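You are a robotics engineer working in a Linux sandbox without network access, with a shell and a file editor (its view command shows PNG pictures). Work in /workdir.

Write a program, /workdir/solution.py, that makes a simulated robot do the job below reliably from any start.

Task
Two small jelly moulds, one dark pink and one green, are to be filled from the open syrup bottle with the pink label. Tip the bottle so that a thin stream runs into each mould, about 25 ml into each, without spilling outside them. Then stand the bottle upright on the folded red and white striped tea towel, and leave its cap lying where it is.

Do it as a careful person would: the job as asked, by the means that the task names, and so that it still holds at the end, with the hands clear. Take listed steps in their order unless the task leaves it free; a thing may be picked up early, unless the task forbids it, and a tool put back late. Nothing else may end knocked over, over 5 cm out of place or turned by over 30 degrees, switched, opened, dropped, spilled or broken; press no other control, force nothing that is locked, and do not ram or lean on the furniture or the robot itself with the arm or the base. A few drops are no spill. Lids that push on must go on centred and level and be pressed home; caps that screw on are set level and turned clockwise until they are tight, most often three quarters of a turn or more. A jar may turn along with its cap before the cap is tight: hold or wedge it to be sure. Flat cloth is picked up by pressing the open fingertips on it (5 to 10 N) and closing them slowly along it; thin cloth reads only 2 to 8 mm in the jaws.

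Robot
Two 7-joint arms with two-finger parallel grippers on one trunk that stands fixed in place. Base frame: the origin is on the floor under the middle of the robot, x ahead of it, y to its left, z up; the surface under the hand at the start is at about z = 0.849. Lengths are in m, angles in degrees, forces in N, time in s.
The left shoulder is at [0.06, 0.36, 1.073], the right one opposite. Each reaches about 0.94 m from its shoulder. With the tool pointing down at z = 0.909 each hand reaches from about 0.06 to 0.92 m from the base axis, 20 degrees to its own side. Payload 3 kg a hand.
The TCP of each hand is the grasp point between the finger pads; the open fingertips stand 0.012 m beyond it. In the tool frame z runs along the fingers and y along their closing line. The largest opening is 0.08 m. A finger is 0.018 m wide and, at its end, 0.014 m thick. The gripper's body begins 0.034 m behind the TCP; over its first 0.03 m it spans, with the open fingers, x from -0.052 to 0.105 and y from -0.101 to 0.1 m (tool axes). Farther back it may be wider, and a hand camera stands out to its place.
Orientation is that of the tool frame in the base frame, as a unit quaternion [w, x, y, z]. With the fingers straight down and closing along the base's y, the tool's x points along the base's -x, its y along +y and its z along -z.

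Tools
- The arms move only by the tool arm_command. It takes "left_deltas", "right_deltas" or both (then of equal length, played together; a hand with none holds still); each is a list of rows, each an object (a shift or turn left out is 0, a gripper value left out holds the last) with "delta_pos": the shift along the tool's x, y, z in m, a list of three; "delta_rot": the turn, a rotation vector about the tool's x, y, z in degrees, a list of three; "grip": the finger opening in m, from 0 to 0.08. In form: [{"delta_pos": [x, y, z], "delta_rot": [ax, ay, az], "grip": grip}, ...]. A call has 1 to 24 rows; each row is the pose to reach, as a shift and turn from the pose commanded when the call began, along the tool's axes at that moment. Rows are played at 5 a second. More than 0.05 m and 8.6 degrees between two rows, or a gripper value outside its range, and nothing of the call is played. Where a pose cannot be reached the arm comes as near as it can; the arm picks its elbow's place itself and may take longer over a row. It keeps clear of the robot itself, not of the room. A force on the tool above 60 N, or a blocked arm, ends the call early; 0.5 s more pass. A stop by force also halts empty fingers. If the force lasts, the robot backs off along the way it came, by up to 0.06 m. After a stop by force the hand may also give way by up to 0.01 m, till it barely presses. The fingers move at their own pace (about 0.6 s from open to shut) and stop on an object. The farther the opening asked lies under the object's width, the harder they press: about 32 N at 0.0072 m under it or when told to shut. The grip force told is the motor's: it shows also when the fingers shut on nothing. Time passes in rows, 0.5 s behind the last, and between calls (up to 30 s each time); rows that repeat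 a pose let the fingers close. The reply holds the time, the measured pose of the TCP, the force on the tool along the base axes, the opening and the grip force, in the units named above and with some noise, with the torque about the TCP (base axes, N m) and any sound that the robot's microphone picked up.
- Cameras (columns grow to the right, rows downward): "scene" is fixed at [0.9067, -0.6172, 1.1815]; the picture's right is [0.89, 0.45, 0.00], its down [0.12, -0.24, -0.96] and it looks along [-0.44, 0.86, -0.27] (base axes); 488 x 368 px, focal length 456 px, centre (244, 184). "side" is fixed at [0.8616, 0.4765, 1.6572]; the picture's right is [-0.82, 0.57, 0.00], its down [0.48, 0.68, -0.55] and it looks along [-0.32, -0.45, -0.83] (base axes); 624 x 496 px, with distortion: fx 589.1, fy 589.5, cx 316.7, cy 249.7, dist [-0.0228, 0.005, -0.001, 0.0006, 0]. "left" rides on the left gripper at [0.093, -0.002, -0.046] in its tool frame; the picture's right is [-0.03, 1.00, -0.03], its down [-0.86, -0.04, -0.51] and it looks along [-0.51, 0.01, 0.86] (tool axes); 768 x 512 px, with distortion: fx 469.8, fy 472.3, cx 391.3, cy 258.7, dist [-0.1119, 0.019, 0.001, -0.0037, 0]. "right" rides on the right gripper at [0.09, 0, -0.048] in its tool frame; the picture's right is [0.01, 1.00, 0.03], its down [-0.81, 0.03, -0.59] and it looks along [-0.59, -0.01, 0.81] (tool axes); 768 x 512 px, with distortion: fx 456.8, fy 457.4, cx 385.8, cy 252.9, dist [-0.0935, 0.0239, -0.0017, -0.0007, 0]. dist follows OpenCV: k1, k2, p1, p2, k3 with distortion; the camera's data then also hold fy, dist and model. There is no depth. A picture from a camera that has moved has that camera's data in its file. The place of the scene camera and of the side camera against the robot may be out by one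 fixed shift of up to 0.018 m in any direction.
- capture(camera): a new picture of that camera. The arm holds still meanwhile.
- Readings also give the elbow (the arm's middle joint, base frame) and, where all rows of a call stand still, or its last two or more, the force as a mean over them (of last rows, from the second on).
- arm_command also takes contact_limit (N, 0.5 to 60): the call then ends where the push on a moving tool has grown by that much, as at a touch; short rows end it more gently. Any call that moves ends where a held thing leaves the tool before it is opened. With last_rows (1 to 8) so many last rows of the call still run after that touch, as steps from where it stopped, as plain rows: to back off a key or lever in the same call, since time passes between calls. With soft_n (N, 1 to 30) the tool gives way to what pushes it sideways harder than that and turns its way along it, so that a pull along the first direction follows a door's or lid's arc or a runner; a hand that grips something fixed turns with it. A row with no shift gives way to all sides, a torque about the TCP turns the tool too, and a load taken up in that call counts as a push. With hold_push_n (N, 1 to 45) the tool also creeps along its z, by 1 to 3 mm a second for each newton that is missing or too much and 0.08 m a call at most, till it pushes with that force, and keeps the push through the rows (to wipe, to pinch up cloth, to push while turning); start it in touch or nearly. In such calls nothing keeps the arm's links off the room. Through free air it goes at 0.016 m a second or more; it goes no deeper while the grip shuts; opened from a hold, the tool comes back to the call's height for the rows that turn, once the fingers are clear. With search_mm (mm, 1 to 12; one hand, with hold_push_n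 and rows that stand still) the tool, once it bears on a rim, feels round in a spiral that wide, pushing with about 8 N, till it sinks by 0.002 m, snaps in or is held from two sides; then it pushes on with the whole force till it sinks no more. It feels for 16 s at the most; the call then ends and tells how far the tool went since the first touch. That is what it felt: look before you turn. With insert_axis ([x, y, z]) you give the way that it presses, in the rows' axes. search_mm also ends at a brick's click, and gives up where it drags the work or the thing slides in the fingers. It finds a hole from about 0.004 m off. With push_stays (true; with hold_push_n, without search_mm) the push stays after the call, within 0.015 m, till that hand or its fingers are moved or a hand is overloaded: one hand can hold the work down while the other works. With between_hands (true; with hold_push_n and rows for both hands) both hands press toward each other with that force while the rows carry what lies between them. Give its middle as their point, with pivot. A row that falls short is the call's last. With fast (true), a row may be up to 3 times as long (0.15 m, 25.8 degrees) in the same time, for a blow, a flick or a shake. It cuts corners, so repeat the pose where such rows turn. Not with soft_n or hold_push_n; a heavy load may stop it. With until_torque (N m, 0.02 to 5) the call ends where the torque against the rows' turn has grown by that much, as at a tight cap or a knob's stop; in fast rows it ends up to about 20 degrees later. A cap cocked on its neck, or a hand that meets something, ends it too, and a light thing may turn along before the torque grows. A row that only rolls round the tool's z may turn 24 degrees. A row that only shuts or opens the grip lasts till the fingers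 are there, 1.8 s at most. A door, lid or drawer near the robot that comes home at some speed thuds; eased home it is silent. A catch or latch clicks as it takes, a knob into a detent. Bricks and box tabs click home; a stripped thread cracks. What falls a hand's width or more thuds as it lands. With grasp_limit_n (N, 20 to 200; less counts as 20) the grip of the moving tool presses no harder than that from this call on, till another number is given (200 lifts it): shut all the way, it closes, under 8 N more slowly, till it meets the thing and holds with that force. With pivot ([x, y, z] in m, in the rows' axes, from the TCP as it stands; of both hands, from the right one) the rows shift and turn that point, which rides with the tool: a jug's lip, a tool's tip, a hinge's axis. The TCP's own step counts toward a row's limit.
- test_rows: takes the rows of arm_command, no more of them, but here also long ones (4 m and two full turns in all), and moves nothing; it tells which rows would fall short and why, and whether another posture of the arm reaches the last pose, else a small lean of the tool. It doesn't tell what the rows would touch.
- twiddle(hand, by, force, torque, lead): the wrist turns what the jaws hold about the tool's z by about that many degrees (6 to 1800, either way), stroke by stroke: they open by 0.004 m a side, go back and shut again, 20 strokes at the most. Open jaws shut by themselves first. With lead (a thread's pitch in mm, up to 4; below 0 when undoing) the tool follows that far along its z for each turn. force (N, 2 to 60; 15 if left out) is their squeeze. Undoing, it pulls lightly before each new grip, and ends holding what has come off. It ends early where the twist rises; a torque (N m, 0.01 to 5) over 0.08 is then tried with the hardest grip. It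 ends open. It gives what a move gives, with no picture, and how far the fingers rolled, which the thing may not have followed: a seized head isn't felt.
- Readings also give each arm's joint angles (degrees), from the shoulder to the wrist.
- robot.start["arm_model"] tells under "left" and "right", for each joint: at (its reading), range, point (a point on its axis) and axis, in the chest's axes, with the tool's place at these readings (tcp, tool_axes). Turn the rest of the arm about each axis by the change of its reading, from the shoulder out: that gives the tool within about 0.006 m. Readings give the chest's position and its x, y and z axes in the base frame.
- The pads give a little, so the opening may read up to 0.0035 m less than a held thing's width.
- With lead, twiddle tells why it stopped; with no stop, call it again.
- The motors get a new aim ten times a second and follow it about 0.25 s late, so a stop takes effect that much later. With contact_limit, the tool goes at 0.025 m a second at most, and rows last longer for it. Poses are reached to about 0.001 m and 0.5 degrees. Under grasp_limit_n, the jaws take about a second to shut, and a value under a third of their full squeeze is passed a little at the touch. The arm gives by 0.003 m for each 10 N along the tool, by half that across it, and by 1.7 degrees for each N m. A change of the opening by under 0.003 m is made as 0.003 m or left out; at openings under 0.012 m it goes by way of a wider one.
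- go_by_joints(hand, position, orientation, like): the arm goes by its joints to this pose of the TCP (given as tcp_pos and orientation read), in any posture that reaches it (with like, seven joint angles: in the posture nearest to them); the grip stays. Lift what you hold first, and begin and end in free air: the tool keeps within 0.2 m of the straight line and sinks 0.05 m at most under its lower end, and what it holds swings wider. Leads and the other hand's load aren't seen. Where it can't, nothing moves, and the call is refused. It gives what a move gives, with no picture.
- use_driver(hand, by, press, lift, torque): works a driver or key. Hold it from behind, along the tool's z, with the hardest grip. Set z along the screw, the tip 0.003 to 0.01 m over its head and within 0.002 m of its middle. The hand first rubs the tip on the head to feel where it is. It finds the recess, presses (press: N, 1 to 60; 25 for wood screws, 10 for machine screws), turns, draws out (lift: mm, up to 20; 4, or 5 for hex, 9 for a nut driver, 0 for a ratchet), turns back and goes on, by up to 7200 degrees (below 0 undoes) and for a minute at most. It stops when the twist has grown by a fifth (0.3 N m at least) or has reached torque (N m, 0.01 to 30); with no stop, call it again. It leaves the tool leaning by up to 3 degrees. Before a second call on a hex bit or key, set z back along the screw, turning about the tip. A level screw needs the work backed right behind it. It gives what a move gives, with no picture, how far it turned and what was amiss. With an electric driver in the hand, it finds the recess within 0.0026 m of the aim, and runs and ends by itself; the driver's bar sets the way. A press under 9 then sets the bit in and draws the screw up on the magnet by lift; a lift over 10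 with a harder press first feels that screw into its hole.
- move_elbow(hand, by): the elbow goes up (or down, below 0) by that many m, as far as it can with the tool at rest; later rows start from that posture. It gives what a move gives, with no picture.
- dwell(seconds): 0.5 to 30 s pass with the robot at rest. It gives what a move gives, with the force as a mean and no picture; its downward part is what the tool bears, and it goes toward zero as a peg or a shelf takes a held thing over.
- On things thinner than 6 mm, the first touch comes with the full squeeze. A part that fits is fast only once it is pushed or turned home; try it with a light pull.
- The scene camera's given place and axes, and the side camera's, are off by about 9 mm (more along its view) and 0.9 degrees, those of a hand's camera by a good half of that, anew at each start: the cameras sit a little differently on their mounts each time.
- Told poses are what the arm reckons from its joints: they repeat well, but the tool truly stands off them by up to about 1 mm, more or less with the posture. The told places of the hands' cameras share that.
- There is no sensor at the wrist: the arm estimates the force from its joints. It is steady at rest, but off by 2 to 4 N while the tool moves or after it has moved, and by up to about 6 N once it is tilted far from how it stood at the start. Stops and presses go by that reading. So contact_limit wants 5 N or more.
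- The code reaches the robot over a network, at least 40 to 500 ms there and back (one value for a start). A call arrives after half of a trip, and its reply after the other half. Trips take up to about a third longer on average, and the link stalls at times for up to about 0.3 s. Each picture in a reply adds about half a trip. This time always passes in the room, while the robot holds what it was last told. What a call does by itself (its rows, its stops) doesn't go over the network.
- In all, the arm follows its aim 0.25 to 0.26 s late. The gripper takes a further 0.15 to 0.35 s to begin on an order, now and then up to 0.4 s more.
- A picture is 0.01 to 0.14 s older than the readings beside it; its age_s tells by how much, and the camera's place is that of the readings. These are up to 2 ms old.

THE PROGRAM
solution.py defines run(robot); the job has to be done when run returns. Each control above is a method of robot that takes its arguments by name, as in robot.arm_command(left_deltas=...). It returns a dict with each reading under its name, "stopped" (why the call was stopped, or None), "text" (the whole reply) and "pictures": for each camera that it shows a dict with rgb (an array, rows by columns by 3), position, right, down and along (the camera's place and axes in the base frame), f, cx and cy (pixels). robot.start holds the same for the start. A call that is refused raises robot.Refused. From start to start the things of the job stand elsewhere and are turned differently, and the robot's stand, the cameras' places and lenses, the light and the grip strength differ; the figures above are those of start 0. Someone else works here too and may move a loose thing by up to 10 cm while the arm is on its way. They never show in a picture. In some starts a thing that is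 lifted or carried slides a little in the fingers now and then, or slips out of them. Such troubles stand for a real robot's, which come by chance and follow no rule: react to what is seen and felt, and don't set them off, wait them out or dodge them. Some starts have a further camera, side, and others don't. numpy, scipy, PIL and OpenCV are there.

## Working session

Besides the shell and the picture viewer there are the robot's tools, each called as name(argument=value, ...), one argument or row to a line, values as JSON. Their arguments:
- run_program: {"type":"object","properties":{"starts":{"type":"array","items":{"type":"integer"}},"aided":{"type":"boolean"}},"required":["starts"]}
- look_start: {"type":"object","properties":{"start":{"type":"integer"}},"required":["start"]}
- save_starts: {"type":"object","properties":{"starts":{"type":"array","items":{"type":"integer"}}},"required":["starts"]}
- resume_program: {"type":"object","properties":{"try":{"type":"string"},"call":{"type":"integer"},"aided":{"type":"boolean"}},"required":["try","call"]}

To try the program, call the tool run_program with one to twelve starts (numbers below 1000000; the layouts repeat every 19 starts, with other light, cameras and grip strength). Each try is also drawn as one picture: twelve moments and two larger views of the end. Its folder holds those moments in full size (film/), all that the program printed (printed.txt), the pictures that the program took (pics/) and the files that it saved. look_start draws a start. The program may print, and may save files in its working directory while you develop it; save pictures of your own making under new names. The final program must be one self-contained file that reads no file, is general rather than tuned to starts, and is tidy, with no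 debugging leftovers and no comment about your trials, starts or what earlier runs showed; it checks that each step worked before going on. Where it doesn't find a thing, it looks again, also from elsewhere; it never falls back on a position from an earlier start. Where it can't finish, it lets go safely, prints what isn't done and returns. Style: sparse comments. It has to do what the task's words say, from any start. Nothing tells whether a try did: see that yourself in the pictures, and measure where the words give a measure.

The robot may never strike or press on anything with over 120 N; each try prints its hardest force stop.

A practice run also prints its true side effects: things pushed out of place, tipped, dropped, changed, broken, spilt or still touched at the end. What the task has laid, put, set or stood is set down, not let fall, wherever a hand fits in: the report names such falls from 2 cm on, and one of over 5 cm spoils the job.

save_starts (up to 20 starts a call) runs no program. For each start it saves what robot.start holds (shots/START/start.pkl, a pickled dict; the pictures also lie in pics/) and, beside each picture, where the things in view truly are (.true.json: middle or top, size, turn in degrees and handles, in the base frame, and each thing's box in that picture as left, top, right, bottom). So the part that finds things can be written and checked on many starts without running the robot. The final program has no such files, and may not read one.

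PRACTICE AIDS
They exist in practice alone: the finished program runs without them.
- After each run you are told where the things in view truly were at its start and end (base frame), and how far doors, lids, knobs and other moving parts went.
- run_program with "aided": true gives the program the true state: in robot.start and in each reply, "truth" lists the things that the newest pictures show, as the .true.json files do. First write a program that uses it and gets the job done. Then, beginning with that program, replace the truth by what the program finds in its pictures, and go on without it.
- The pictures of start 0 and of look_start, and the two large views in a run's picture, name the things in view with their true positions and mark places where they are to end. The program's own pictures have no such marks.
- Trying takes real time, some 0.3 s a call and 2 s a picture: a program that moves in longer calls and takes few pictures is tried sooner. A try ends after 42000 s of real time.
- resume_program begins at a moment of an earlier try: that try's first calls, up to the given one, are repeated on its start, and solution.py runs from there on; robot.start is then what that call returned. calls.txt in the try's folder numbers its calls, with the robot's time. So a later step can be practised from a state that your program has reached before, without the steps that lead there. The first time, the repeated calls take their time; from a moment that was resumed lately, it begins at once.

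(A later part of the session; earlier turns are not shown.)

```bash
cd /workdir && echo == 30; grep -B4 -A2 -m1 '>>' runs/012_start30/trace.txt | cut -c1-150; echo == 32; grep -A60 -m1 'STEP.*place.*counter' runs/012_start32/trace.txt | grep -v 'tilt\|held \[' | cut -c1-130; grep -h 'TRUE MOVE' runs/01[02]*/trace.txt | head; grep -h STOPPED runs/01[02]*/trace.txt | cut -c14-45,80-140 | head -30
```

```text
== 30
  29.5    48 STEP call 11 pick right None -45 None
  38.7    61 #4 r bottle[ 0.8 -0.2] pink[ 0.9 -0.2] green[ 1.4 -0.9] z-1.1 s1.004 n3 [ 0.5  1.1 -7.1  1.4 -4.  -0.6]
  41.5    67 #5 r bottle[ 0.8 -0.2] z-0.9 s1.004 n3 [ 0.4  1.4 -7.3  0.8 -4.1 -0.7]
  43.5    70 #6 r -bottle z-0.9 s1.004 n3 [ 0.4  1.4 -7.3  0.8 -4.1 -0.7]
  43.5    70 >> Planning anew: the bottle isn't where it was.
  45.1    73 grip 0.0799 0.1 z 0.109 [-1.5, 0.3, 6.2] foot None
  59.5    94 #7 r bottle[ 0.8 -0.3] pink[ 0.8 -0.2] green[ 1.3 -0.9] towel[-2.5  4.6] z-0.9 s1.004 n3 [ 0.4  1.4 -7.3  0.7 -4.  -0.6]
== 32
  74.6   151 STEP call 39 place left counter 45 [625.5   8.1 882.3]
  82.0   167 STOPPED stopped in row 9 (left hand): the force on the tool changed  [-1.1, 4.4, 5.5] [-0.9, -1.5, -0.2]
  83.9   173 grip 0.0801 0.1 z 0.1003 [-1.5, 4.3, 4.6] foot 1.5886624343305344
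  87.8   186 #15 l bottle[ 1.2 -0.4] towel[-3.1  2. ] z-1.7 s1.021 n4 [-1.8  0.6 -8.5 -2.7  0.3  2. ]
  96.9   214 STEP call 50 pick right None -15 None
 101.3   228 #16 r bottle[ 1.3 -0.5] pink[ 1.  -0.2] green[ 0.5 -0.5] towel[-4.4 -0.2] z-1.8 s1.022 n4 [ 1.   1.6 -1.8  4.9 -0.2  
 112.8   264 #17 r bottle[ 1.3 -0.8] pink[ 1.1 -0.2] green[ 0.6 -0.5] -towel z-1.8 s1.023 n4 [ 0.5  1.5 -1.5  5.4 -1.2  2.9]
 120.2   286 STEP call 58 pick right None -15 None
 128.4   311 #18 r bottle[ 1.2 -0.7] pink[ 1.1 -0.1] green[ 0.7 -0.4] z-1.3 s1.021 n4 [ 0.6  1.5 -1.9  6.3 -1.3  3.2]
 130.6   318 #19 r bottle[ 1.3 -0.7] z-1.3 s1.021 n4 [ 0.5  1.5 -1.8  6.3 -1.4  3.2]
 132.7   325 #20 r -bottle z-1.3 s1.021 n4 [ 0.5  1.5 -1.8  6.3 -1.4  3.2]
 132.7   325 >> Planning anew: the bottle isn't where it was.
 134.4   330 grip 0.0801 0.1 z 0.1072 [2.9, 1.1, -0.7] foot None
 149.9   380 #21 r bottle[ 1.3 -0.8] pink[ 1.2 -0.1] green[ 0.7 -0.3] towel[-5.3 -0.8] z-1.4 s1.022 n4 [ 0.5  1.4 -1.8  6.3 -1.4  
 154.5   393 STEP call 72 pick right None -45 None
 161.7   416 #22 r bottle[ 1.2 -0.8] pink[ 1.1 -0.1] green[ 0.7 -0.3] z-1.1 s1.021 n4 [ 0.6  1.4 -2.   6.7 -1.3  3.4]
 163.9   425 #23 r bottle[ 1.2 -0.8] z-1.1 s1.021 n4 [ 0.5  1.4 -2.   6.6 -1.4  3.4]
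 166.1   433 #24 r bottle[ 1.2 -0.8] z-1.1 s1.021 n4 [ 0.5  1.3 -2.   6.8 -1.4  3.5]
 170.1   443 grip 0.0559 47.2 z 0.1072 [2.5, 1.7, -0.6] foot None
 172.0   450 STEP call 83 place right towel 0 [933.7 -59.8 893.1]
 178.7   468 #26 r -pink -green towel[18.7  2.2] z-1.1 s1.021 n4 [ 0.5  1.3 -2.   6.8 -1.4  3.5]
 181.7   500 >> Planning anew: the towel isn't where it was.
 181.7   500 STEP call 87 place right towel 0 [940.6 -62.6 893.1]
 185.4   511 #27 r -pink -green towel[-7.  43.7] z-1.1 s1.021 n4 [ 0.5  1.3 -2.   6.8 -1.4  3.5]
 188.5   517 >> Planning anew: the towel isn't where it was.
 188.5   517 STEP call 91 place right towel 0 [922.7 -19.  893.1]
 192.5   528 #28 r -pink -green -towel z-1.1 s1.021 n4 [ 0.5  1.3 -2.   6.8 -1.4  3.5]
 198.3   542 #29 r -pink -green -towel z-1.1 s1.021 n4 [ 0.5  1.3 -2.   6.8 -1.4  3.5]
 204.5   557 #30 r pink[ 1.  -0.1] -green -towel z-1.1 s1.021 n4 [ 0.4  1.3 -1.9  6.8 -1.6  3.4]
 211.2   573 #31 r -pink -green -towel z-1.1 s1.021 n4 [ 0.4  1.3 -1.9  6.8 -1.6  3.4]
 214.8   581 >> Not done (lost from sight: towel): the bottle isn't on the towel.
 224.6   604 STOPPED stopped in row 10 (right hand): the force on the tool change [0.6, 0.8, 0.0] [3.6, 2.5, -0.1]
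 226.5   608 grip 0.0801 0.0 z 0.1072 [2.7, 3.0, 0.2] foot -0.1340081357236178
 230.6   622 #33 r bottle[ 0.3 -1.1] towel[-2.8  2.8] z-1.1 s1.020 n5 [ 0.4  1.3 -1.9  6.8 -1.6  3.4]
 241.2   655 END
  97.4   230 TRUE MOVE towel [ 3. -6.  0.]
 127.7   329 TRUE MOVE towel [ 57. -71.   0.]
 137.4   385 TRUE MOVE towel [ 5. -8.  0.]
  80.6   184 TRUE MOVE towel [-8.  0.  0.]
STOPPED stopped in row 16 (left mm [0.7, -1.8, -0.9] [0.3, -0.5, 0.5]
STOPPED stopped in row 4 (left hma [-0.8, -1.0, 0.6] [0.3, -0.3, -0.7]
STOPPED stopped in row 10 (left ed [-0.5, 1.2, 0.5] [-0.7, -0.7, 0.7]
STOPPED stopped in row 10 (rightge [-0.2, -0.7, -0.7] [-1.0, 1.3, -1.2]
STOPPED stopped in row 11 (left ed [-0.1, 0.5, 2.5] [0.5, -0.1, 0.1]
STOPPED stopped in row 10 (rightge [-0.3, 1.4, 0.8] [0.2, 1.1, -2.6]
STOPPED stopped in row 11 (left ed [-2.6, 2.3, 1.5] [0.2, -0.1, -0.7]
STOPPED stopped in row 11 (left ed [-1.6, 0.0, 2.9] [0.6, 0.6, -1.5]
STOPPED stopped in row 10 (left ed [1.3, -0.4, 1.1] [-1.2, 0.1, -1.4]
STOPPED stopped in row 12 (left ed [-0.4, 0.1, 2.2] [-0.2, 0.1, -1.5]
STOPPED stopped in row 10 (rightge [0.1, -0.3, -0.9] [-1.9, 2.1, 2.7]
STOPPED stopped in row 11 (left ed [-6.4, 3.5, 2.1] [0.9, 0.4, 0.5]
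STOPPED stopped in row 11 (left ed [-2.0, 1.2, 2.3] [1.1, -1.9, -0.1]
STOPPED stopped in row 10 (left ed [-3.2, -0.4, -2.4] [-3.3, 0.4, 0.3]
STOPPED stopped in row 5 (right l; [0.1, 1.9, 1.1] [-4.3, 2.9, 2.4]
STOPPED stopped in row 8 (right l; [-0.5, 1.0, 1.0] [-3.7, 2.8, 3.3]
STOPPED stopped in row 10 (rightge [-1.0, 0.4, 0.9] [1.0, -0.6, 6.8]
STOPPED stopped in row 11 (rightge [-0.9, -0.1, -0.1] [-2.7, 1.8, 6.2]
STOPPED stopped in row 9 (left hd  [-1.1, 4.4, 5.5] [-0.9, -1.5, -0.2]
STOPPED stopped in row 10 (rightge [0.6, 0.8, 0.0] [3.6, 2.5, -0.1]
```

```bash
cd /workdir && cat build.sh && wc -l p?_*.py devwrap.py && cat p1_base.py p2_vision.py
```

```text
#!/bin/bash
# build.sh final | build.sh dev <dry tilt or 0>
cd /workdir
cat p1_base.py p2_vision.py p3_world.py p4_arm.py p5_plan.py p6_job.py > solution.py
if [ "$1" = dev ]; then echo -e "\n\nDRY = $2" >> solution.py; cat devwrap.py >> solution.py; fi
python3 -c "import solution"
  138 p1_base.py
  292 p2_vision.py
  158 p3_world.py
  114 p4_arm.py
  213 p5_plan.py
  257 p6_job.py
   64 devwrap.py
 1236 total
"""Pours 25 ml of syrup into each of two jelly moulds, then stands the bottle on the towel."""
from collections import namedtuple
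from contextlib import suppress
from copy import copy
from itertools import product

import cv2
import numpy as np
from scipy.ndimage import gaussian_filter1d
from scipy.optimize import least_squares
from scipy.spatial import cKDTree
from scipy.spatial.transform import Rotation

HANDS = ("left", "right")
MOULDS = ("pink", "green")
THINGS = ("bottle", *MOULDS, "towel")
UP = np.array([0.0, 0.0, 1.0])

# Nominal shapes as (radius, height) circles; the true scale is measured at run time.
Part = namedtuple("Part", "circles height colour")
RIM_Z, RIM_R, INNER_R, FLOOR_R, DEPTH = 0.0266, 0.0298, 0.029, 0.017, 0.0253
BOTTLE_H, BODY_R, NECK_R = 0.188, 0.0284, 0.013
CUP = ((RIM_R, 0.0), (0.0177, -RIM_Z))
PARTS = {
    "pink": Part(CUP, RIM_Z, (1.0, -1.0, 0.0)),
    "green": Part(CUP, RIM_Z, (-0.6, 1.0, -0.4)),
    "collar": Part(((0.0159, -0.00065), (0.0159, 0.00065)), 0.1715, (1.0, -0.5, 0.0)),
    "label": Part(((BODY_R, -0.038), (BODY_R, 0.038)), 0.0765, (0.5, -0.6, 0.5)),
    "stripe": Part(((BODY_R, 0.0),), 0.1112, (-1.0, -1.0, 2.0)),
}
BODY = ((BODY_R, 0.0), (BODY_R, 0.118), (NECK_R, 0.158))
NECK = ((NECK_R, 0.155), (NECK_R, BOTTLE_H))
COLLAR = ((0.016, 0.170), (0.016, 0.173))
TOWEL_R, TOWEL_H = 0.08, 0.010  # its height under the bottle's weight

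# The robot's hull: gripper balls as (x, y, z, radius), forearm balls as (back, aside, radius).
GRIPPER = np.array([(0, y, z, 0.03) for y in (-0.073, -0.028, 0.028, 0.073) for z in (-0.062, -0.095)]
                   + [(-0.033, 0, -0.056, 0.021), (0.102, 0, -0.06, 0.028)]
                   + [(0, y, z, 0.012) for y in (-0.046, 0.046) for z in (-0.02, 0.002)])
FOREARM = ((0.29, 0, 0.066), (0.22, 0, 0.066), (0.16, 0.06, 0.048), (0.08, 0.09, 0.04), (0, 0.075, 0.06))
STRAIGHTEST_ELBOW = 36
OPEN, MAX_ROWS = 0.08, 24

DOSE, SQUEEZE = 25.0, 45
CARRY_GAP, POUR_GAP, LIP_GAP = 0.048, 0.026, 0.022
HEADROOM = 0.69  # kept free under wall cupboards, above the counter
# Places to search from, as (ahead, outward, outward yaw) from a hand's home.
SURVEY = ((0.24, -0.2, -10), (-0.02, 0.02, 55), (0.1, -0.26, -70), (0.22, 0.08, 25), (0.34, -0.32, -30), (0.14, 0, 95))


class Setback(Exception):
    """A step didn't work out; the job is planned anew."""


class GiveUp(Exception):
    """The job can't be finished."""


def unit(v):
    v = np.asarray(v, float)
    return v / np.maximum(np.linalg.norm(v, axis=-1, keepdims=True), 1e-12)


def heading(degrees):
    a = np.radians(degrees)
    return np.array([np.cos(a), np.sin(a), 0.0])


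def bearing(v):
    return np.degrees(np.arctan2(v[1], v[0]))


def flat_distance(a, b):
    return np.linalg.norm(np.asarray(a)[..., :2] - np.asarray(b)[..., :2], axis=-1)


def rotation(rotvec):
    return Rotation.from_rotvec(rotvec).as_matrix()


def rotvec_of(matrix):
    return Rotation.from_matrix(matrix).as_rotvec()


def pose(position, axes):
    matrix = np.eye(4)
    matrix[:3, :3], matrix[:3, 3] = axes, position
    return matrix


def shifted(matrix, by):
    return pose(matrix[:3, 3] + by, matrix[:3, :3])


def apply(matrix, points):
    return np.asarray(points) @ matrix[:3, :3].T + matrix[:3, 3]


def tool_axes(azimuth, pitch=0.0):
    """Fingers along azimuth with the camera on top, then pitched down."""
    c, s = np.cos(np.radians(pitch)), np.sin(np.radians(pitch))
    x, z = UP * c + heading(azimuth) * s, heading(azimuth) * c - UP * s
    return np.column_stack([x, np.cross(z, x), z])


def change(a, b):
    """Shift and rotation vector, in base axes, that lead from poses a to poses b."""
    return b[..., :3, 3] - a[..., :3, 3], rotvec_of(b[..., :3, :3] @ a[..., :3, :3].mT)


def changed(a, shifts, turns):
    poses = np.tile(np.eye(4), (len(shifts), 1, 1))
    poses[:, :3, :3], poses[:, :3, 3] = rotation(turns) @ a[..., :3, :3], a[..., :3, 3] + shifts
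    return poses


def leading(a, b, fractions):
    return changed(a, *(np.outer(fractions, part) for part in change(a, b)))


def row_count(a, b):
    """Distance between two poses, in rows at full pace."""
    shift, turn = change(a, b)
    return max(np.linalg.norm(shift) / 0.045, np.degrees(np.linalg.norm(turn)) / 8)


def across(axis):
    first = unit(np.cross(axis, np.eye(3)[np.abs(axis).argmin()]))
    return first, np.cross(axis, first)


def revolve(circles, axis=UP, count=48):
    angles = np.linspace(0, 2 * np.pi, count, endpoint=False)[:, None]
    first, second = across(axis)
    spokes = np.cos(angles) * first + np.sin(angles) * second
    return np.vstack([radius * spokes + height * axis for radius, height in circles])


class View:
    """A hand camera's picture, its lens, and the pixels that the hand itself hides."""

    def __init__(self, picture, hand, fix):
        self.hand = hand
        rgb = np.asarray(picture["rgb"], np.float32)
        sparse = rgb[::6, ::6].reshape(-1, 3) + 6
        self.rgb = rgb / np.median(sparse / sparse[:, 1:2], axis=0)
        self.smooth = cv2.GaussianBlur(self.rgb, (0, 0), 1.2)
        self.hidden = np.zeros(rgb.shape[:2], np.uint8)
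        self.focal = np.array([picture["f"], picture.get("fy", picture["f"])], float)
        self.centre = np.array([picture["cx"], picture["cy"]], float)
        self.dist = np.array(picture.get("dist", np.zeros(5)), float)
        self.told_position = np.array(picture["position"], float)
        self.told_axes = Rotation.from_matrix([picture[k] for k in ("right", "down", "along")]).as_matrix()
        self.correct(fix)

    def correct(self, fix):
        self.position = self.told_position + fix[:3] @ self.told_axes
        self.axes = rotation(fix[3:]) @ self.told_axes

    def pixels(self, points):
        local = (np.asarray(points) - self.position) @ self.axes.T
        depth = np.maximum(local[..., 2], 1e-3)
        x, y = local[..., 0] / depth, local[..., 1] / depth
        k1, k2, p1, p2, k3 = self.dist
        r2 = np.minimum(x * x + y * y, 2.5)
        gain = 1 + r2 * (k1 + r2 * (k2 + r2 * k3))
        a, b = np.clip(x, -2, 2), np.clip(y, -2, 2)
        u = x * gain + 2 * p1 * a * b + p2 * (r2 + 2 * a * a)
        v = y * gain + 2 * p2 * a * b + p1 * (r2 + 2 * b * b)
        return np.clip(np.stack([u, v], -1) * self.focal + self.centre, -2e4, 2e4)

    def rays(self, pixels):
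        plain = (np.reshape(pixels, (-1, 1, 2)) - self.centre) / self.focal
        plain = cv2.undistortPoints(plain, np.eye(3), self.dist)[:, 0]
        return unit(np.column_stack([plain, np.ones(len(plain))]) @ self.axes)

    def hide(self, points, margin):
        """Masks the convex solid spanned by points, grown by margin."""
        grown = (np.asarray(points)[:, None] + margin * np.vstack([np.eye(3), -np.eye(3)])).reshape(-1, 3)
        cv2.fillConvexPoly(self.hidden, cv2.convexHull(np.int32(self.pixels(grown))), 1)

    def without_bottle(self, foot, axis, scale, margin):
        view = copy(self)
        view.hidden = self.hidden.copy()
        for circles in (BODY, NECK, COLLAR):
            points = foot + scale * revolve(circles, axis)
            if ((points - self.position) @ self.axes[2]).min() > 0.005:
                view.hide(points, margin)
        return view

    def shows(self, pixels, border=3):
        height, width = self.hidden.shape
        u, v = np.int32(pixels[..., 0] + 0.5), np.int32(pixels[..., 1] + 0.5)
        inside = (u >= border) & (v >= border) & (u < width - border) & (v < height - border)
        return inside & (self.hidden[np.clip(v, 0, height - 1), np.clip(u, 0, width - 1)] == 0)

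    def chroma(self):
        """Logarithms of red over green and of blue over green."""
        logs = np.log(self.smooth + 6)
        return logs[..., 0] - logs[..., 1], logs[..., 2] - logs[..., 1]

    def plane(self, z, step, reach):
        """A grid on the level plane z that covers the picture, out to reach."""
        height, width = self.hidden.shape
        rays = self.rays(list(product(np.linspace(0, width, 7), np.linspace(0, height, 5))))
        spots = rays[:, :2] * (self.position[2] - z) / np.maximum(-rays[:, 2:], 0.02)
        spots *= np.minimum(1, reach / np.maximum(np.linalg.norm(spots, axis=1, keepdims=True), 1e-6))
        low, high = self.position[:2] + spots.min(0) - 0.03, self.position[:2] + spots.max(0) + 0.03
        x, y = np.meshgrid(np.arange(low[0], high[0], step), np.arange(low[1], high[1], step))
        return np.stack([x, y, np.full_like(x, z)], -1)


def sample(image, pixels):
    return cv2.remap(image, np.float32(pixels), None, cv2.INTER_LINEAR, borderMode=cv2.BORDER_REPLICATE)


def disc(radius):
    return cv2.getStructuringElement(cv2.MORPH_ELLIPSE, (2 * round(radius) + 1,) * 2)


def silhouette(view, points, count=96):
    """Points spread along the outline of a convex solid, their pixels and outward normals."""
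    pixels = view.pixels(points)
    hull = cv2.convexHull(np.float32(pixels), returnPoints=False)[:, 0]
    hull = np.append(hull, hull[0])
    length = np.append(0, np.cumsum(np.linalg.norm(np.diff(pixels[hull], axis=0), axis=1) + 1e-9))
    at = np.interp(np.linspace(0, length[-1], count, endpoint=False), length, np.arange(len(hull)))
    a, b, part = hull[at.astype(int)], hull[at.astype(int) + 1], (at % 1)[:, None]
    outline = points[a] * (1 - part) + points[b] * part
    spots = view.pixels(outline)
    normals = unit((pixels[b] - pixels[a])[:, ::-1] * [1, -1])
    return outline, spots, normals * np.sign(((spots - spots.mean(0)) * normals).sum(1))[:, None]


def find_edges(view, spots, normals, colour, reach):
    """Along each normal: where the colour drops most, and by how much."""
    offsets = np.arange(-reach - 3, reach + 3.01, 0.5)
    lines = spots[:, None] + normals[:, None] * offsets[:, None]
    along = normals[:, None, ::-1] * [1, -1]
    rgb = np.mean([sample(view.rgb, lines + k * along) for k in (-1.5, 0, 1.5)], axis=0)
    outside = rgb[:, -3:].mean(1) + 3
    profile = rgb / np.clip(np.median(outside / outside[:, 1:2], axis=0), 0.85, 1.15) @ colour
    if reach > 3:
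        profile = np.minimum(profile, np.percentile(profile[:, :len(offsets) // 2].max(1), 40))
    drop = -gaussian_filter1d(profile, 1.6 if reach <= 3 else 2.6, axis=1, order=1)
    best = (drop[:, 6:-6] * np.exp(-0.3 * (offsets[6:-6] / reach) ** 2)).argmax(1) + 6
    before, peak, after = (drop[np.arange(len(best)), best + k] for k in (-1, 0, 1))
    fine = np.clip(0.5 * (after - before) / np.maximum(2 * peak - before - after, 1e-6), -0.5, 0.5)
    return offsets[best] + 0.5 * fine, 6 * peak


Fit = namedtuple("Fit", "centre axis scale quality share information")


def fit_part(view, name, centre, scale, slack, axis=UP):
    """Moves a part's outline onto the picture's edges; None if too little of it is in view."""
    part, centre = PARTS[name], np.array(centre, float)
    per_metre = view.focal[0] / np.linalg.norm(centre - view.position)
    tolerance = max(0.8, 0.0003 * per_metre)
    damping = (2 * tolerance * per_metre / (30 * view.focal[0])) ** 2
    reach, passes = slack * per_metre, []
    while reach > 3.5 * tolerance:
        passes.append(reach)
        reach *= 0.55
    for reach in passes + [3 * tolerance] * 3:
        if (centre - view.position) @ view.axes[2] < 0.025:
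            return None
        points, spots, normals = silhouette(view, centre + scale * revolve(part.circles, axis))
        shown = view.shows(spots, 5)
        if shown.mean() < 0.1:
            return None
        points, spots, normals = points[shown], spots[shown], normals[shown]
        offsets, contrast = find_edges(view, spots, normals, part.colour, reach)
        jacobian = np.column_stack([((view.pixels(points + m) - spots) * normals).sum(1) * 10 for m in np.eye(3) * 1e-4])
        trust = np.clip(contrast / max(np.percentile(contrast, 60), 4), 0, 1) ** 2
        step = np.zeros(3)
        for width in np.geomspace(reach, max(reach / 5, 0.7 * tolerance), 6):
            weights = trust / (1 + ((offsets - jacobian @ step) / width) ** 2) ** 2
            normal = (jacobian.T * weights) @ jacobian
            step = np.linalg.solve(normal + damping * np.eye(3), (jacobian.T * weights) @ offsets)
        centre = centre + step[:3] * 1e-3
    good = (np.abs(offsets - jacobian @ step) < tolerance) & (contrast > 4)
    return Fit(centre, axis, scale, good.mean(), shown.mean(), normal * 1e5 / tolerance ** 2)


def mould_guesses(view, name, scale):
    """Rim centres suggested by patches of the mould's colour, ranged by their size."""
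    red, blue = view.chroma()
    if name == "pink":
        excess = view.smooth[..., 0] - view.smooth[..., 1]
        mask = (red > 0.28) & (blue > -0.1 * red) & (excess > np.maximum(10, 0.3 * cv2.dilate(excess, disc(7))))
    else:
        mask = (red < -0.17) & (blue < -0.04) & (red + blue < -0.3)
    mask = cv2.morphologyEx(np.uint8(mask), cv2.MORPH_OPEN, disc(1))
    guesses = []
    for contour in cv2.findContours(mask, cv2.RETR_EXTERNAL, cv2.CHAIN_APPROX_SIMPLE)[0]:
        hull = cv2.convexHull(contour)
        if cv2.contourArea(contour) < max(200, 0.45 * cv2.contourArea(hull)):
            continue
        rays = view.rays(hull)
        a, b = np.unravel_index((rays @ rays.T).argmin(), (len(rays),) * 2)
        sides = cv2.minAreaRect(hull)[1]
        if min(sides) > 0.4 * max(sides):
            distance = 2 * RIM_R * scale / np.linalg.norm(rays[a] - rays[b])
            guesses.append(view.position + unit(rays[a] + rays[b]) * distance)
    return guesses


def collar_guesses(view, z, scale):
    """Centres of the most ring-like bright marks at the collar's height."""
    if view.position[2] < z + 0.06:
        return []
    step = 0.0012
    grid = view.plane(z, step, 2 * (view.position[2] - z))
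    pixels = view.pixels(grid)
    light = cv2.GaussianBlur(np.log(sample(view.rgb[..., 0], pixels) + 10), (0, 0), 0.6)
    padded = np.pad(light, 20, mode="edge")
    score = np.zeros_like(light)
    for angle in range(0, 360, 15):
        shifts = (20 + np.int32(np.round(heading(angle)[:2] * r * scale / step)) for r in (0.0095, 0.0143, 0.019))
        inner, ring, outer = (padded[v:v + len(light), u:u + light.shape[1]] for u, v in shifts)
        score += np.clip(ring - np.maximum(inner, outer), -0.05, 0.15) / 24
    score[~view.shows(pixels)] = 0
    peaks = (score > 0.035) & (score >= cv2.dilate(score, disc(8)))
    return list(grid[peaks][np.argsort(-score[peaks])[:3]])


def find_towel(view, z, scale, expected=None):
    """Middle of the red and white striped patch and the share of it in view, or None."""
    step = 0.003
    grid = view.plane(z, step, min(0.9, 3.5 * (view.position[2] - z)))
    pixels = view.pixels(grid)
    shown = view.shows(pixels)
    logs = np.log(sample(view.rgb, pixels) + 6)
    redness = logs[..., 0] - logs[..., 1]
    red = (redness > 0.42) & (logs[..., 2] - logs[..., 1] > -0.35 * redness) & shown
    patch = cv2.morphologyEx(np.uint8(red), cv2.MORPH_CLOSE, disc(5)) > 0
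    white = patch & ~red & shown & (logs[..., 1] > cv2.erode(logs[..., 1], disc(4)) + 0.55)
    patch &= cv2.dilate(np.uint8(white), disc(9)) > 0
    kernel = np.float32(disc(TOWEL_R * scale / step))

    def share(mask):
        return cv2.filter2D(np.float32(mask), -1, kernel / kernel.sum(), borderType=cv2.BORDER_CONSTANT)

    cloth, bare = share(patch & shown), share(~patch & shown)
    score = np.where((share(white) > 0.12 * cloth) & (share(red) > 0.35 * cloth) & (cloth > 0.3), cloth - bare, -1.0)
    if expected is not None:
        score -= 0.8 * np.minimum(flat_distance(grid, expected), 0.05)
    best = np.unravel_index(score.argmax(), score.shape)
    if score[best] < 0.22 or bare[best] > 0.3 * cloth[best]:
        return None
    return grid[score > score[best] - 0.01].mean(0), cloth[best] + bare[best]


def roughness(view, spot, radius):
    """Strongest edge on the counter around a spot; None if that isn't all in view."""
    step = 0.004
    inside = disc(radius / step) > 0
    x, y = (np.indices(inside.shape) - len(inside) // 2) * step
    pixels = view.pixels(spot + np.stack([x, y, 0 * x], -1))
    if not view.shows(pixels)[inside].all():
        return None
    logs = np.log(cv2.GaussianBlur(sample(view.smooth, pixels), (0, 0), 1.5) + 10)
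    return np.hypot(*np.gradient(logs, axis=(0, 1)))[inside].max()


def syrup_volume(view, rim, scale):
    """Millilitres in a mould, from where its inner wall turns dark red; None if out of sight."""
    heights = np.arange(-0.004, DEPTH - 0.0012, 0.0002)
    radii = FLOOR_R + (INNER_R - FLOOR_R) * np.maximum(heights, 0) / DEPTH + np.minimum(heights, 0)
    wall = revolve(list(zip(radii, np.maximum(heights, 0) - DEPTH)), count=90).reshape(len(heights), 90, 3)
    wall = rim + scale * wall[::-1].transpose(1, 0, 2)
    heights = heights[::-1]
    pixels = view.pixels(wall)
    at_rim = wall + (view.position - wall) * ((rim[2] - wall[..., 2]) / (view.position[2] - wall[..., 2]))[..., None]
    shown = view.shows(pixels) & (flat_distance(at_rim, rim) < INNER_R * scale - 0.2 * (rim[2] - wall[..., 2]))
    depths = np.cumprod(shown, axis=1).sum(1)
    if (depths > 25).sum() < 5:
        return None
    rgb = gaussian_filter1d(sample(view.rgb, pixels), 1.2, axis=1) + 6
    levels, lowest = [], []
    for colours, depth in zip(rgb[depths > 25], depths[depths > 25]):
        green, redness = colours[:depth, 1], np.log(colours[:depth, 0] / colours[:depth, 1])
        above = np.maximum(np.arange(depth) - 14, 0)
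        wet = (green < 0.62 * green[above]) & (redness > redness[above] + 0.25)
        level = -1.0
        if wet.any():
            first = wet.argmax()
            span = slice(above[first], first + 9)
            half = 0.5 * (green[above[first]] + green[span].min())
            level = heights[span][(green[span] < half).argmax()] + 0.0001
        levels.append(level)
        lowest.append(heights[depth - 1])
    levels, lowest = np.array(levels), np.array(lowest)
    agree = np.abs(levels[:, None] - levels) < 0.0012
    support = np.where(levels > -1, agree.sum(1), 0)
    best = support.argmax()
    if support[best] < max(3, 0.25 * (lowest < levels[best] - 0.001).sum()):
        return 0.0
    height = max(np.median(levels[agree[best]]), 0.001)
    radius = FLOOR_R + (INNER_R - FLOOR_R) * height / DEPTH
    return 1e6 * scale ** 3 * np.pi * height / 3 * (FLOOR_R ** 2 + FLOOR_R * radius + radius ** 2)


def find_held(view, expected, scale):
    """Pose of the bottle in the fingers, from its collar and its label's stripe; None if they aren't made out."""
    height = PARTS["collar"].height * scale
    span = height - PARTS["stripe"].height * scale
    best, found = 1.0, None
    tries = product((0, -5, 5, -10, 10, -16, -22, -29), (0, -5, 5, -10, 10, -16, 16))
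    for slide, swing in sorted(tries, key=np.linalg.norm):
        axis = expected[:3, :3] @ unit([1, 0, swing / 100])
        centre = apply(expected, [height + slide * 1e-3, 0, swing * 1e-3])
        for slack in (0.008, 0.005, 0.004, 0.002):
            collar = fit_part(view, "collar", centre, scale, 0.4 * slack, axis)
            if collar is None or collar.quality < 0.25:
                break
            stripe = fit_part(view, "stripe", collar.centre - span * axis, scale, slack, axis)
            if stripe is None:
                break
            centre, axis = collar.centre, unit(collar.centre - stripe.centre)
        else:
            if collar.quality + stripe.quality > best and abs((centre - stripe.centre) @ axis - span) < 0.004:
                best, side = collar.quality + stripe.quality, unit(np.cross(expected[:3, 2], axis))
                found = pose(centre - height * axis, np.column_stack([axis, side, np.cross(axis, side)]))
        if best > 1.85:
            break
    return found
```

```bash
cd /workdir && cat p3_world.py p4_arm.py
```

```text
Sighting = namedtuple("Sighting", "camera position axes offset weight height base spot")


class World:
    """Where things stand, solved together with the counter's height and the cameras' mounting errors."""

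    def __init__(self):
        self.fixes = dict(zip(HANDS, np.zeros((2, 6))))
        self.table, self.scale, self.towel = None, 1.0, None
        self.sightings, self.spots, self.spot_of = [], np.zeros((0, 2)), {}
        self.bases, self.overviews = dict.fromkeys(THINGS, 0.0), []

    def known(self):
        return set(self.spot_of) | ({"towel"} if self.towel is not None else set())

    def place(self, thing):
        if thing == "towel":
            return np.append(self.towel[:2], self.table + TOWEL_H * self.scale)
        return np.append(self.spots[self.spot_of[thing]], self.table + self.bases[thing])

    def level(self, thing, part):
        return self.table + self.bases[thing] + PARTS[part].height * self.scale

    def centre(self, thing, part):
        return np.append(self.place(thing)[:2], self.level(thing, part))

    def rim(self, name):
        return self.centre(name, name)

    def free_radius(self):
        """How far from the robot the room is taken to be free of walls."""
        return max([0.98] + [np.hypot(*self.place(thing)[:2]) + 0.07 for thing in self.known()])

    def misfits(self, values):
        seen = Sighting(*map(np.array, zip(*self.sightings)))
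        fixes, (table, scale) = values[:12].reshape(2, 6)[seen.camera], values[12:14]
        centres = np.column_stack([values[14:].reshape(-1, 2)[seen.spot], table + seen.base + scale * seen.height])
        local = seen.axes @ (centres - seen.position)[..., None] - fixes[:, :3, None]
        return (seen.weight @ (rotation(fixes[:, 3:]) @ local / scale - seen.offset[..., None]))[..., 0]

    def solve(self):
        """Fits all sightings at once; gives the newest one's misfit in standard deviations."""
        def residuals(values):
            misfits = self.misfits(values)
            size = (misfits ** 2).sum(1, keepdims=True) / 6 + 1e-9
            return np.concatenate([(misfits * np.sqrt(np.log1p(size) / size)).ravel(),
                                   values[:12] / np.tile(np.repeat([0.004, 0.007], 3), 2), [(values[13] - 1) / 0.04]])

        guess = np.concatenate([*self.fixes.values(), [self.table, self.scale], self.spots.ravel()])
        values = least_squares(residuals, guess, method="lm", ftol=1e-4).x
        self.fixes = dict(zip(HANDS, values[:12].reshape(2, 6)))
        self.table, self.scale, self.spots = values[12], values[13], values[14:].reshape(-1, 2)
        return np.linalg.norm(self.misfits(values)[-1])

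    def record(self, thing, part, fit, view):
        offset = view.axes @ (fit.centre - view.position)
        spread = np.linalg.inv(view.axes @ fit.information @ view.axes.T + 100 * np.eye(3))
        spread += (0.0004 ** 2 + 0.001 ** 2 * (offset @ offset)) * np.eye(3) + 0.012 ** 2 * np.outer(offset, offset)
        sighting = Sighting(HANDS.index(view.hand), view.told_position, view.told_axes, offset / fit.scale,
                            np.linalg.inv(np.linalg.cholesky(spread)), PARTS[part].height, self.bases[thing],
                            self.spot_of.get(thing))
        if self.table is None:
            self.table = fit.centre[2] - sighting.height
        self.sightings.append(sighting)
        if sighting.spot is None or flat_distance(fit.centre, self.place(thing)) > 0.04 or self.solve() > 5:
            self.spot_of[thing] = len(self.spots)
            self.sightings[-1] = sighting._replace(spot=len(self.spots))
            self.spots = np.vstack([self.spots, fit.centre[:2]])
            self.solve()

    def plausible(self, thing, part, fit, view, quality, share):
        if fit is None or fit.quality < quality or fit.share < share or np.hypot(*fit.centre[:2]) > 1.25:
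            return False
        if self.table is None:
            return fit.quality > 0.7 and fit.share > 0.95 and 0.15 < view.position[2] - fit.centre[2] < 0.65
        if thing in self.spot_of and flat_distance(fit.centre, self.place(thing)) > 0.3:
            return False
        return abs(fit.centre[2] - self.level(thing, part)) < 0.012 + 0.05 * (view.position[2] - self.table)

    def expected(self, thing, part, fit):
        if fit is None or thing not in self.spot_of or fit.quality < 0.65 or fit.share < 0.3:
            return False
        return np.linalg.norm(fit.centre - self.centre(thing, part)) < 0.012

    def sight_mould(self, view, name):
        guesses = mould_guesses(view, name, self.scale) + ([self.rim(name)] if name in self.spot_of else [])
        fits = [fit_part(view, name, guess, self.scale, 0.008) for guess in guesses]
        fits = [fit for fit in fits if self.plausible(name, name, fit, view, 0.6, 0.5) or self.expected(name, name, fit)]
        return {name: max(fits, key=lambda fit: fit.quality)} if fits else {}

    def sight_bottle(self, view):
        """Either part is proof enough where the bottle is expected; elsewhere it takes both."""
        if "bottle" in self.spot_of:
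            fits = {part: fit_part(view, part, self.centre("bottle", part), self.scale, slack)
                    for part, slack in (("label", 0.006), ("collar", 0.003))}
            fits = {part: fit for part, fit in fits.items() if self.expected("bottle", part, fit)}
            if fits:
                return fits
        collar_z = self.level("bottle", "collar")
        for centre in collar_guesses(view, collar_z, self.scale):
            collar = fit_part(view, "collar", centre, self.scale, 0.003)
            label = fit_part(view, "label", np.append(centre[:2], self.level("bottle", "label")), self.scale, 0.01)
            if (self.plausible("bottle", "collar", collar, view, 0.45, 0.5)
                    and self.plausible("bottle", "label", label, view, 0.35, 0.3)
                    and flat_distance(label.centre, centre) < 0.035):
                return {"label": label, "collar": collar}
        return {}

    def notice(self, view, things, bottle_stands=True):
        """Takes in which of the things the view shows, and gives those."""
        seen = set()
        for thing in (thing for thing in THINGS if thing in things):
            view.correct(self.fixes[view.hand])
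            clear = view
            if bottle_stands and "bottle" in self.spot_of:
                clear = view.without_bottle(self.place("bottle"), UP, self.scale, 0.003)
            fits = {}
            if thing in MOULDS:
                fits = self.sight_mould(clear, thing)
            elif thing == "bottle" and self.table is not None:
                fits = self.sight_bottle(view)
            elif self.table is not None:
                found = find_towel(clear, self.table + TOWEL_H * self.scale, self.scale, self.towel)
                if found and found[1] > 0.6:
                    self.towel = found[0]
                    seen.add(thing)
            for part, fit in fits.items():
                self.record(thing, part, fit, view)
                seen.add(thing)
        return seen

    def expect_bottle(self, foot, base):
        self.spot_of["bottle"], self.bases["bottle"] = len(self.spots), base
        self.spots = np.vstack([self.spots, foot[:2]])

    def bare_spots(self, shoulders):
        """Free places on the counter, the handiest for both arms first."""
        places = np.array([self.place(thing) for thing in THINGS])
        outline = cv2.convexHull(np.float32(np.vstack([self.spots, places[:, :2]])))
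        low, high = outline[:, 0].min(0) - 0.08, outline[:, 0].max(0) + 0.08
        ranked = []
        for x, y in product(np.arange(low[0], high[0], 0.03), np.arange(low[1], high[1], 0.03)):
            spot = np.array([x, y, self.table])
            outside = -cv2.pointPolygonTest(outline, (float(x), float(y)), True)
            crowded = min(flat_distance(spot, self.place(name)) for name in MOULDS) < 0.13
            if outside > 0.1 or crowded or flat_distance(spot, self.towel) < 0.16:
                continue
            edges = [roughness(view, spot, max(outside, 0.065)) for view in self.overviews]
            edges = [edge for edge in edges if edge is not None]
            if edges and np.mean(edges) < 0.1:
                ranked.append((flat_distance(shoulders, spot).max() + 0.3 * max(outside, 0) + np.mean(edges), x, y))
        spots = []
        for _, x, y in sorted(ranked):
            if all(flat_distance((x, y), spot) > 0.07 for spot in spots):
                spots.append(np.array([x, y, self.table]))
        return spots[:4]


class Chain:
    """One arm's kinematics and its hull of balls, for many postures at once."""

    def __init__(self, start, hand):
        model = start["arm_model"][hand]
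        chest = pose(start["chest position"], np.transpose(start["chest axes"]))
        self.rest = np.radians(model["at"])
        self.low, self.high = np.radians(model["range"]).T
        self.low[3] = max(self.low[3], np.radians(STRAIGHTEST_ELBOW))
        self.points, self.axes = apply(chest, model["point"]), unit(model["axis"] @ chest[:3, :3].T)
        self.tool = chest @ pose(model["tcp"], np.transpose(model["tool_axes"]))
        self.tool[:3, :3] = rotation(rotvec_of(self.tool[:3, :3]))
        self.twists = np.zeros((7, 4, 4))
        self.twists[:, :3, :3] = np.cross(np.eye(3), self.axes[:, None])
        self.twists[:, :3, 3] = np.cross(self.points, self.axes)
        self.links, self.centres, self.radii = map(np.array, zip(*self.hull()))

    def hull(self):
        """Balls as (link, centre, radius) in the rest posture."""
        at, axis, out = self.points, self.axes, self.tool[:3, 2]
        upper, fore = unit(at[2] - at[0]), axis[4] * np.sign(axis[4] @ (at[4] - at[3]))
        balls = [(2, at[0] + d * upper, 0.07) for d in (0.11, 0.22)]
        balls += [(3, at[3] + d * axis[3], 0.064) for d in (-0.055, 0.055)]
        balls += [(4, at[4] - d * fore + e * axis[5], r) for d, e, r in FOREARM]
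        balls += [(5, at[4], 0.058)] + [(5, at[6] - d * out, 0.055) for d in (0.132, 0.087, 0.037)]
        return balls + [(6, apply(self.tool, ball[:3]), ball[3]) for ball in GRIPPER]

    def frames(self, joints):
        angles = (joints - self.rest)[..., None, None]
        frames = np.eye(4) + np.sin(angles) * self.twists + (1 - np.cos(angles)) * (self.twists @ self.twists)
        for j in range(1, 7):
            frames[:, j] = frames[:, j - 1] @ frames[:, j]
        return frames

    def balls(self, frames):
        frames = frames[:, self.links, :3]
        return np.einsum("nkab,kb->nka", frames[..., :3], self.centres) + frames[..., 3]

    def towards(self, joints, frames, goals):
        """One least-motion step of the joints towards the tool poses, as the robot makes it."""
        tools = frames[:, 6] @ self.tool
        points = np.einsum("njab,jb->nja", frames[..., :3, :3], self.points) + frames[..., :3, 3]
        axes = np.einsum("njab,jb->nja", frames[..., :3, :3], self.axes)
        columns = np.concatenate([np.cross(axes, tools[:, None, :3, 3] - points), 0.3 * axes], axis=2)
        turn = 0.5 * np.cross(tools[:, :3, :3], goals[:, :3, :3], axis=1).sum(2)
        error = np.hstack([goals[:, :3, 3] - tools[:, :3, 3], 0.3 * turn])[..., None]
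        return joints + (columns @ np.linalg.solve(columns.mT @ columns + 1e-5 * np.eye(6), error))[..., 0]


class Arm:
    """Moves one arm through tool poses given in the base frame."""

    def __init__(self, robot, hand):
        self.robot, self.hand, self.reading = robot, hand, robot.start
        self.side = 1 if hand == "left" else -1
        self.chain = Chain(robot.start, hand)
        self.shoulder = self.chain.points[0]
        self.home = pose(self.shoulder + [0.30, 0.16 * self.side, 0.125], tool_axes(180, 90))
        self.aim = self.tool()
        view = View(robot.start["pictures"][hand], hand, np.zeros(6))
        self.camera = np.linalg.inv(self.aim) @ pose(view.position, view.axes.T)
        # Grip just high enough for the camera to see the mould under the lip.
        top = view.rays([view.centre[0], 0])[0] @ self.aim[:3, :3]
        self.grip_z = np.clip(BOTTLE_H - 0.003 - self.camera[0, 3] - 0.09 * top[0] / top[2], 0.096, 0.110)
        self.hold = None  # the bottle's pose in the tool frame while it is held

    def read(self, name):
        return self.reading[f"{self.hand}_{name}"]

    def tool(self):
        return pose(self.read("tcp_pos"), Rotation.from_quat(np.roll(self.read("orientation"), -1)).as_matrix())

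    def joints(self):
        return np.radians([self.read("joint angles")])

    def play(self, poses, grip=None, **options):
        """Plays the poses as rows, split where too far apart; False if the arm was stopped or fell short."""
        rows = [self.aim]
        for goal in poses:
            rows += list(leading(rows[-1], goal, np.linspace(0, 1, int(row_count(rows[-1], goal)) + 2)[1:]))
        for first in range(1, len(rows), MAX_ROWS):
            batch = rows[first:first + MAX_ROWS]
            deltas = [{"delta_pos": delta[:3, 3].tolist(), "delta_rot": np.degrees(rotvec_of(delta[:3, :3])).tolist()}
                      for delta in np.linalg.inv(self.aim) @ batch]
            if grip is not None:
                deltas[0]["grip"] = grip
            self.reading = self.robot.arm_command(**{f"{self.hand}_deltas": deltas}, **options)
            self.aim = batch[-1]
            if self.reading["stopped"] or row_count(self.aim, self.tool()) > 0.4:
                self.aim = self.tool()
                return False
        return True

    def glide(self, goal, pace=1.0):
        """Goes straight to a pose, easing in and out of each call."""
        count = int(1.5 * row_count(self.aim, goal) / pace) + 2
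        calls = -(-count // MAX_ROWS)
        even = np.linspace(0, 1, -(-count // calls) + 1)[1:]
        eased = np.concatenate([call + even ** 2 * (3 - 2 * even) for call in range(calls)]) / calls
        if not self.play(leading(self.aim, goal, eased)):
            raise Setback(f"the {self.hand} arm was held up")

    def grip(self, opening, **options):
        self.play([self.aim] * 4, opening, **options)

    def view(self, world, picture=None):
        picture = picture or self.robot.capture(camera=self.hand)["pictures"][self.hand]
        view, inner = View(picture, self.hand, world.fixes[self.hand]), self.read("opening") / 2 - 0.002
        outline = ((inner, 0.012), (inner + 0.016, 0.012), (inner, -0.04), (inner + 0.03, -0.04))
        for side in (-1, 1):
            view.hide(apply(self.tool(), [(x, side * y, z) for x in (-0.011, 0.011) for y, z in outline]), 0.004)
        return view
```

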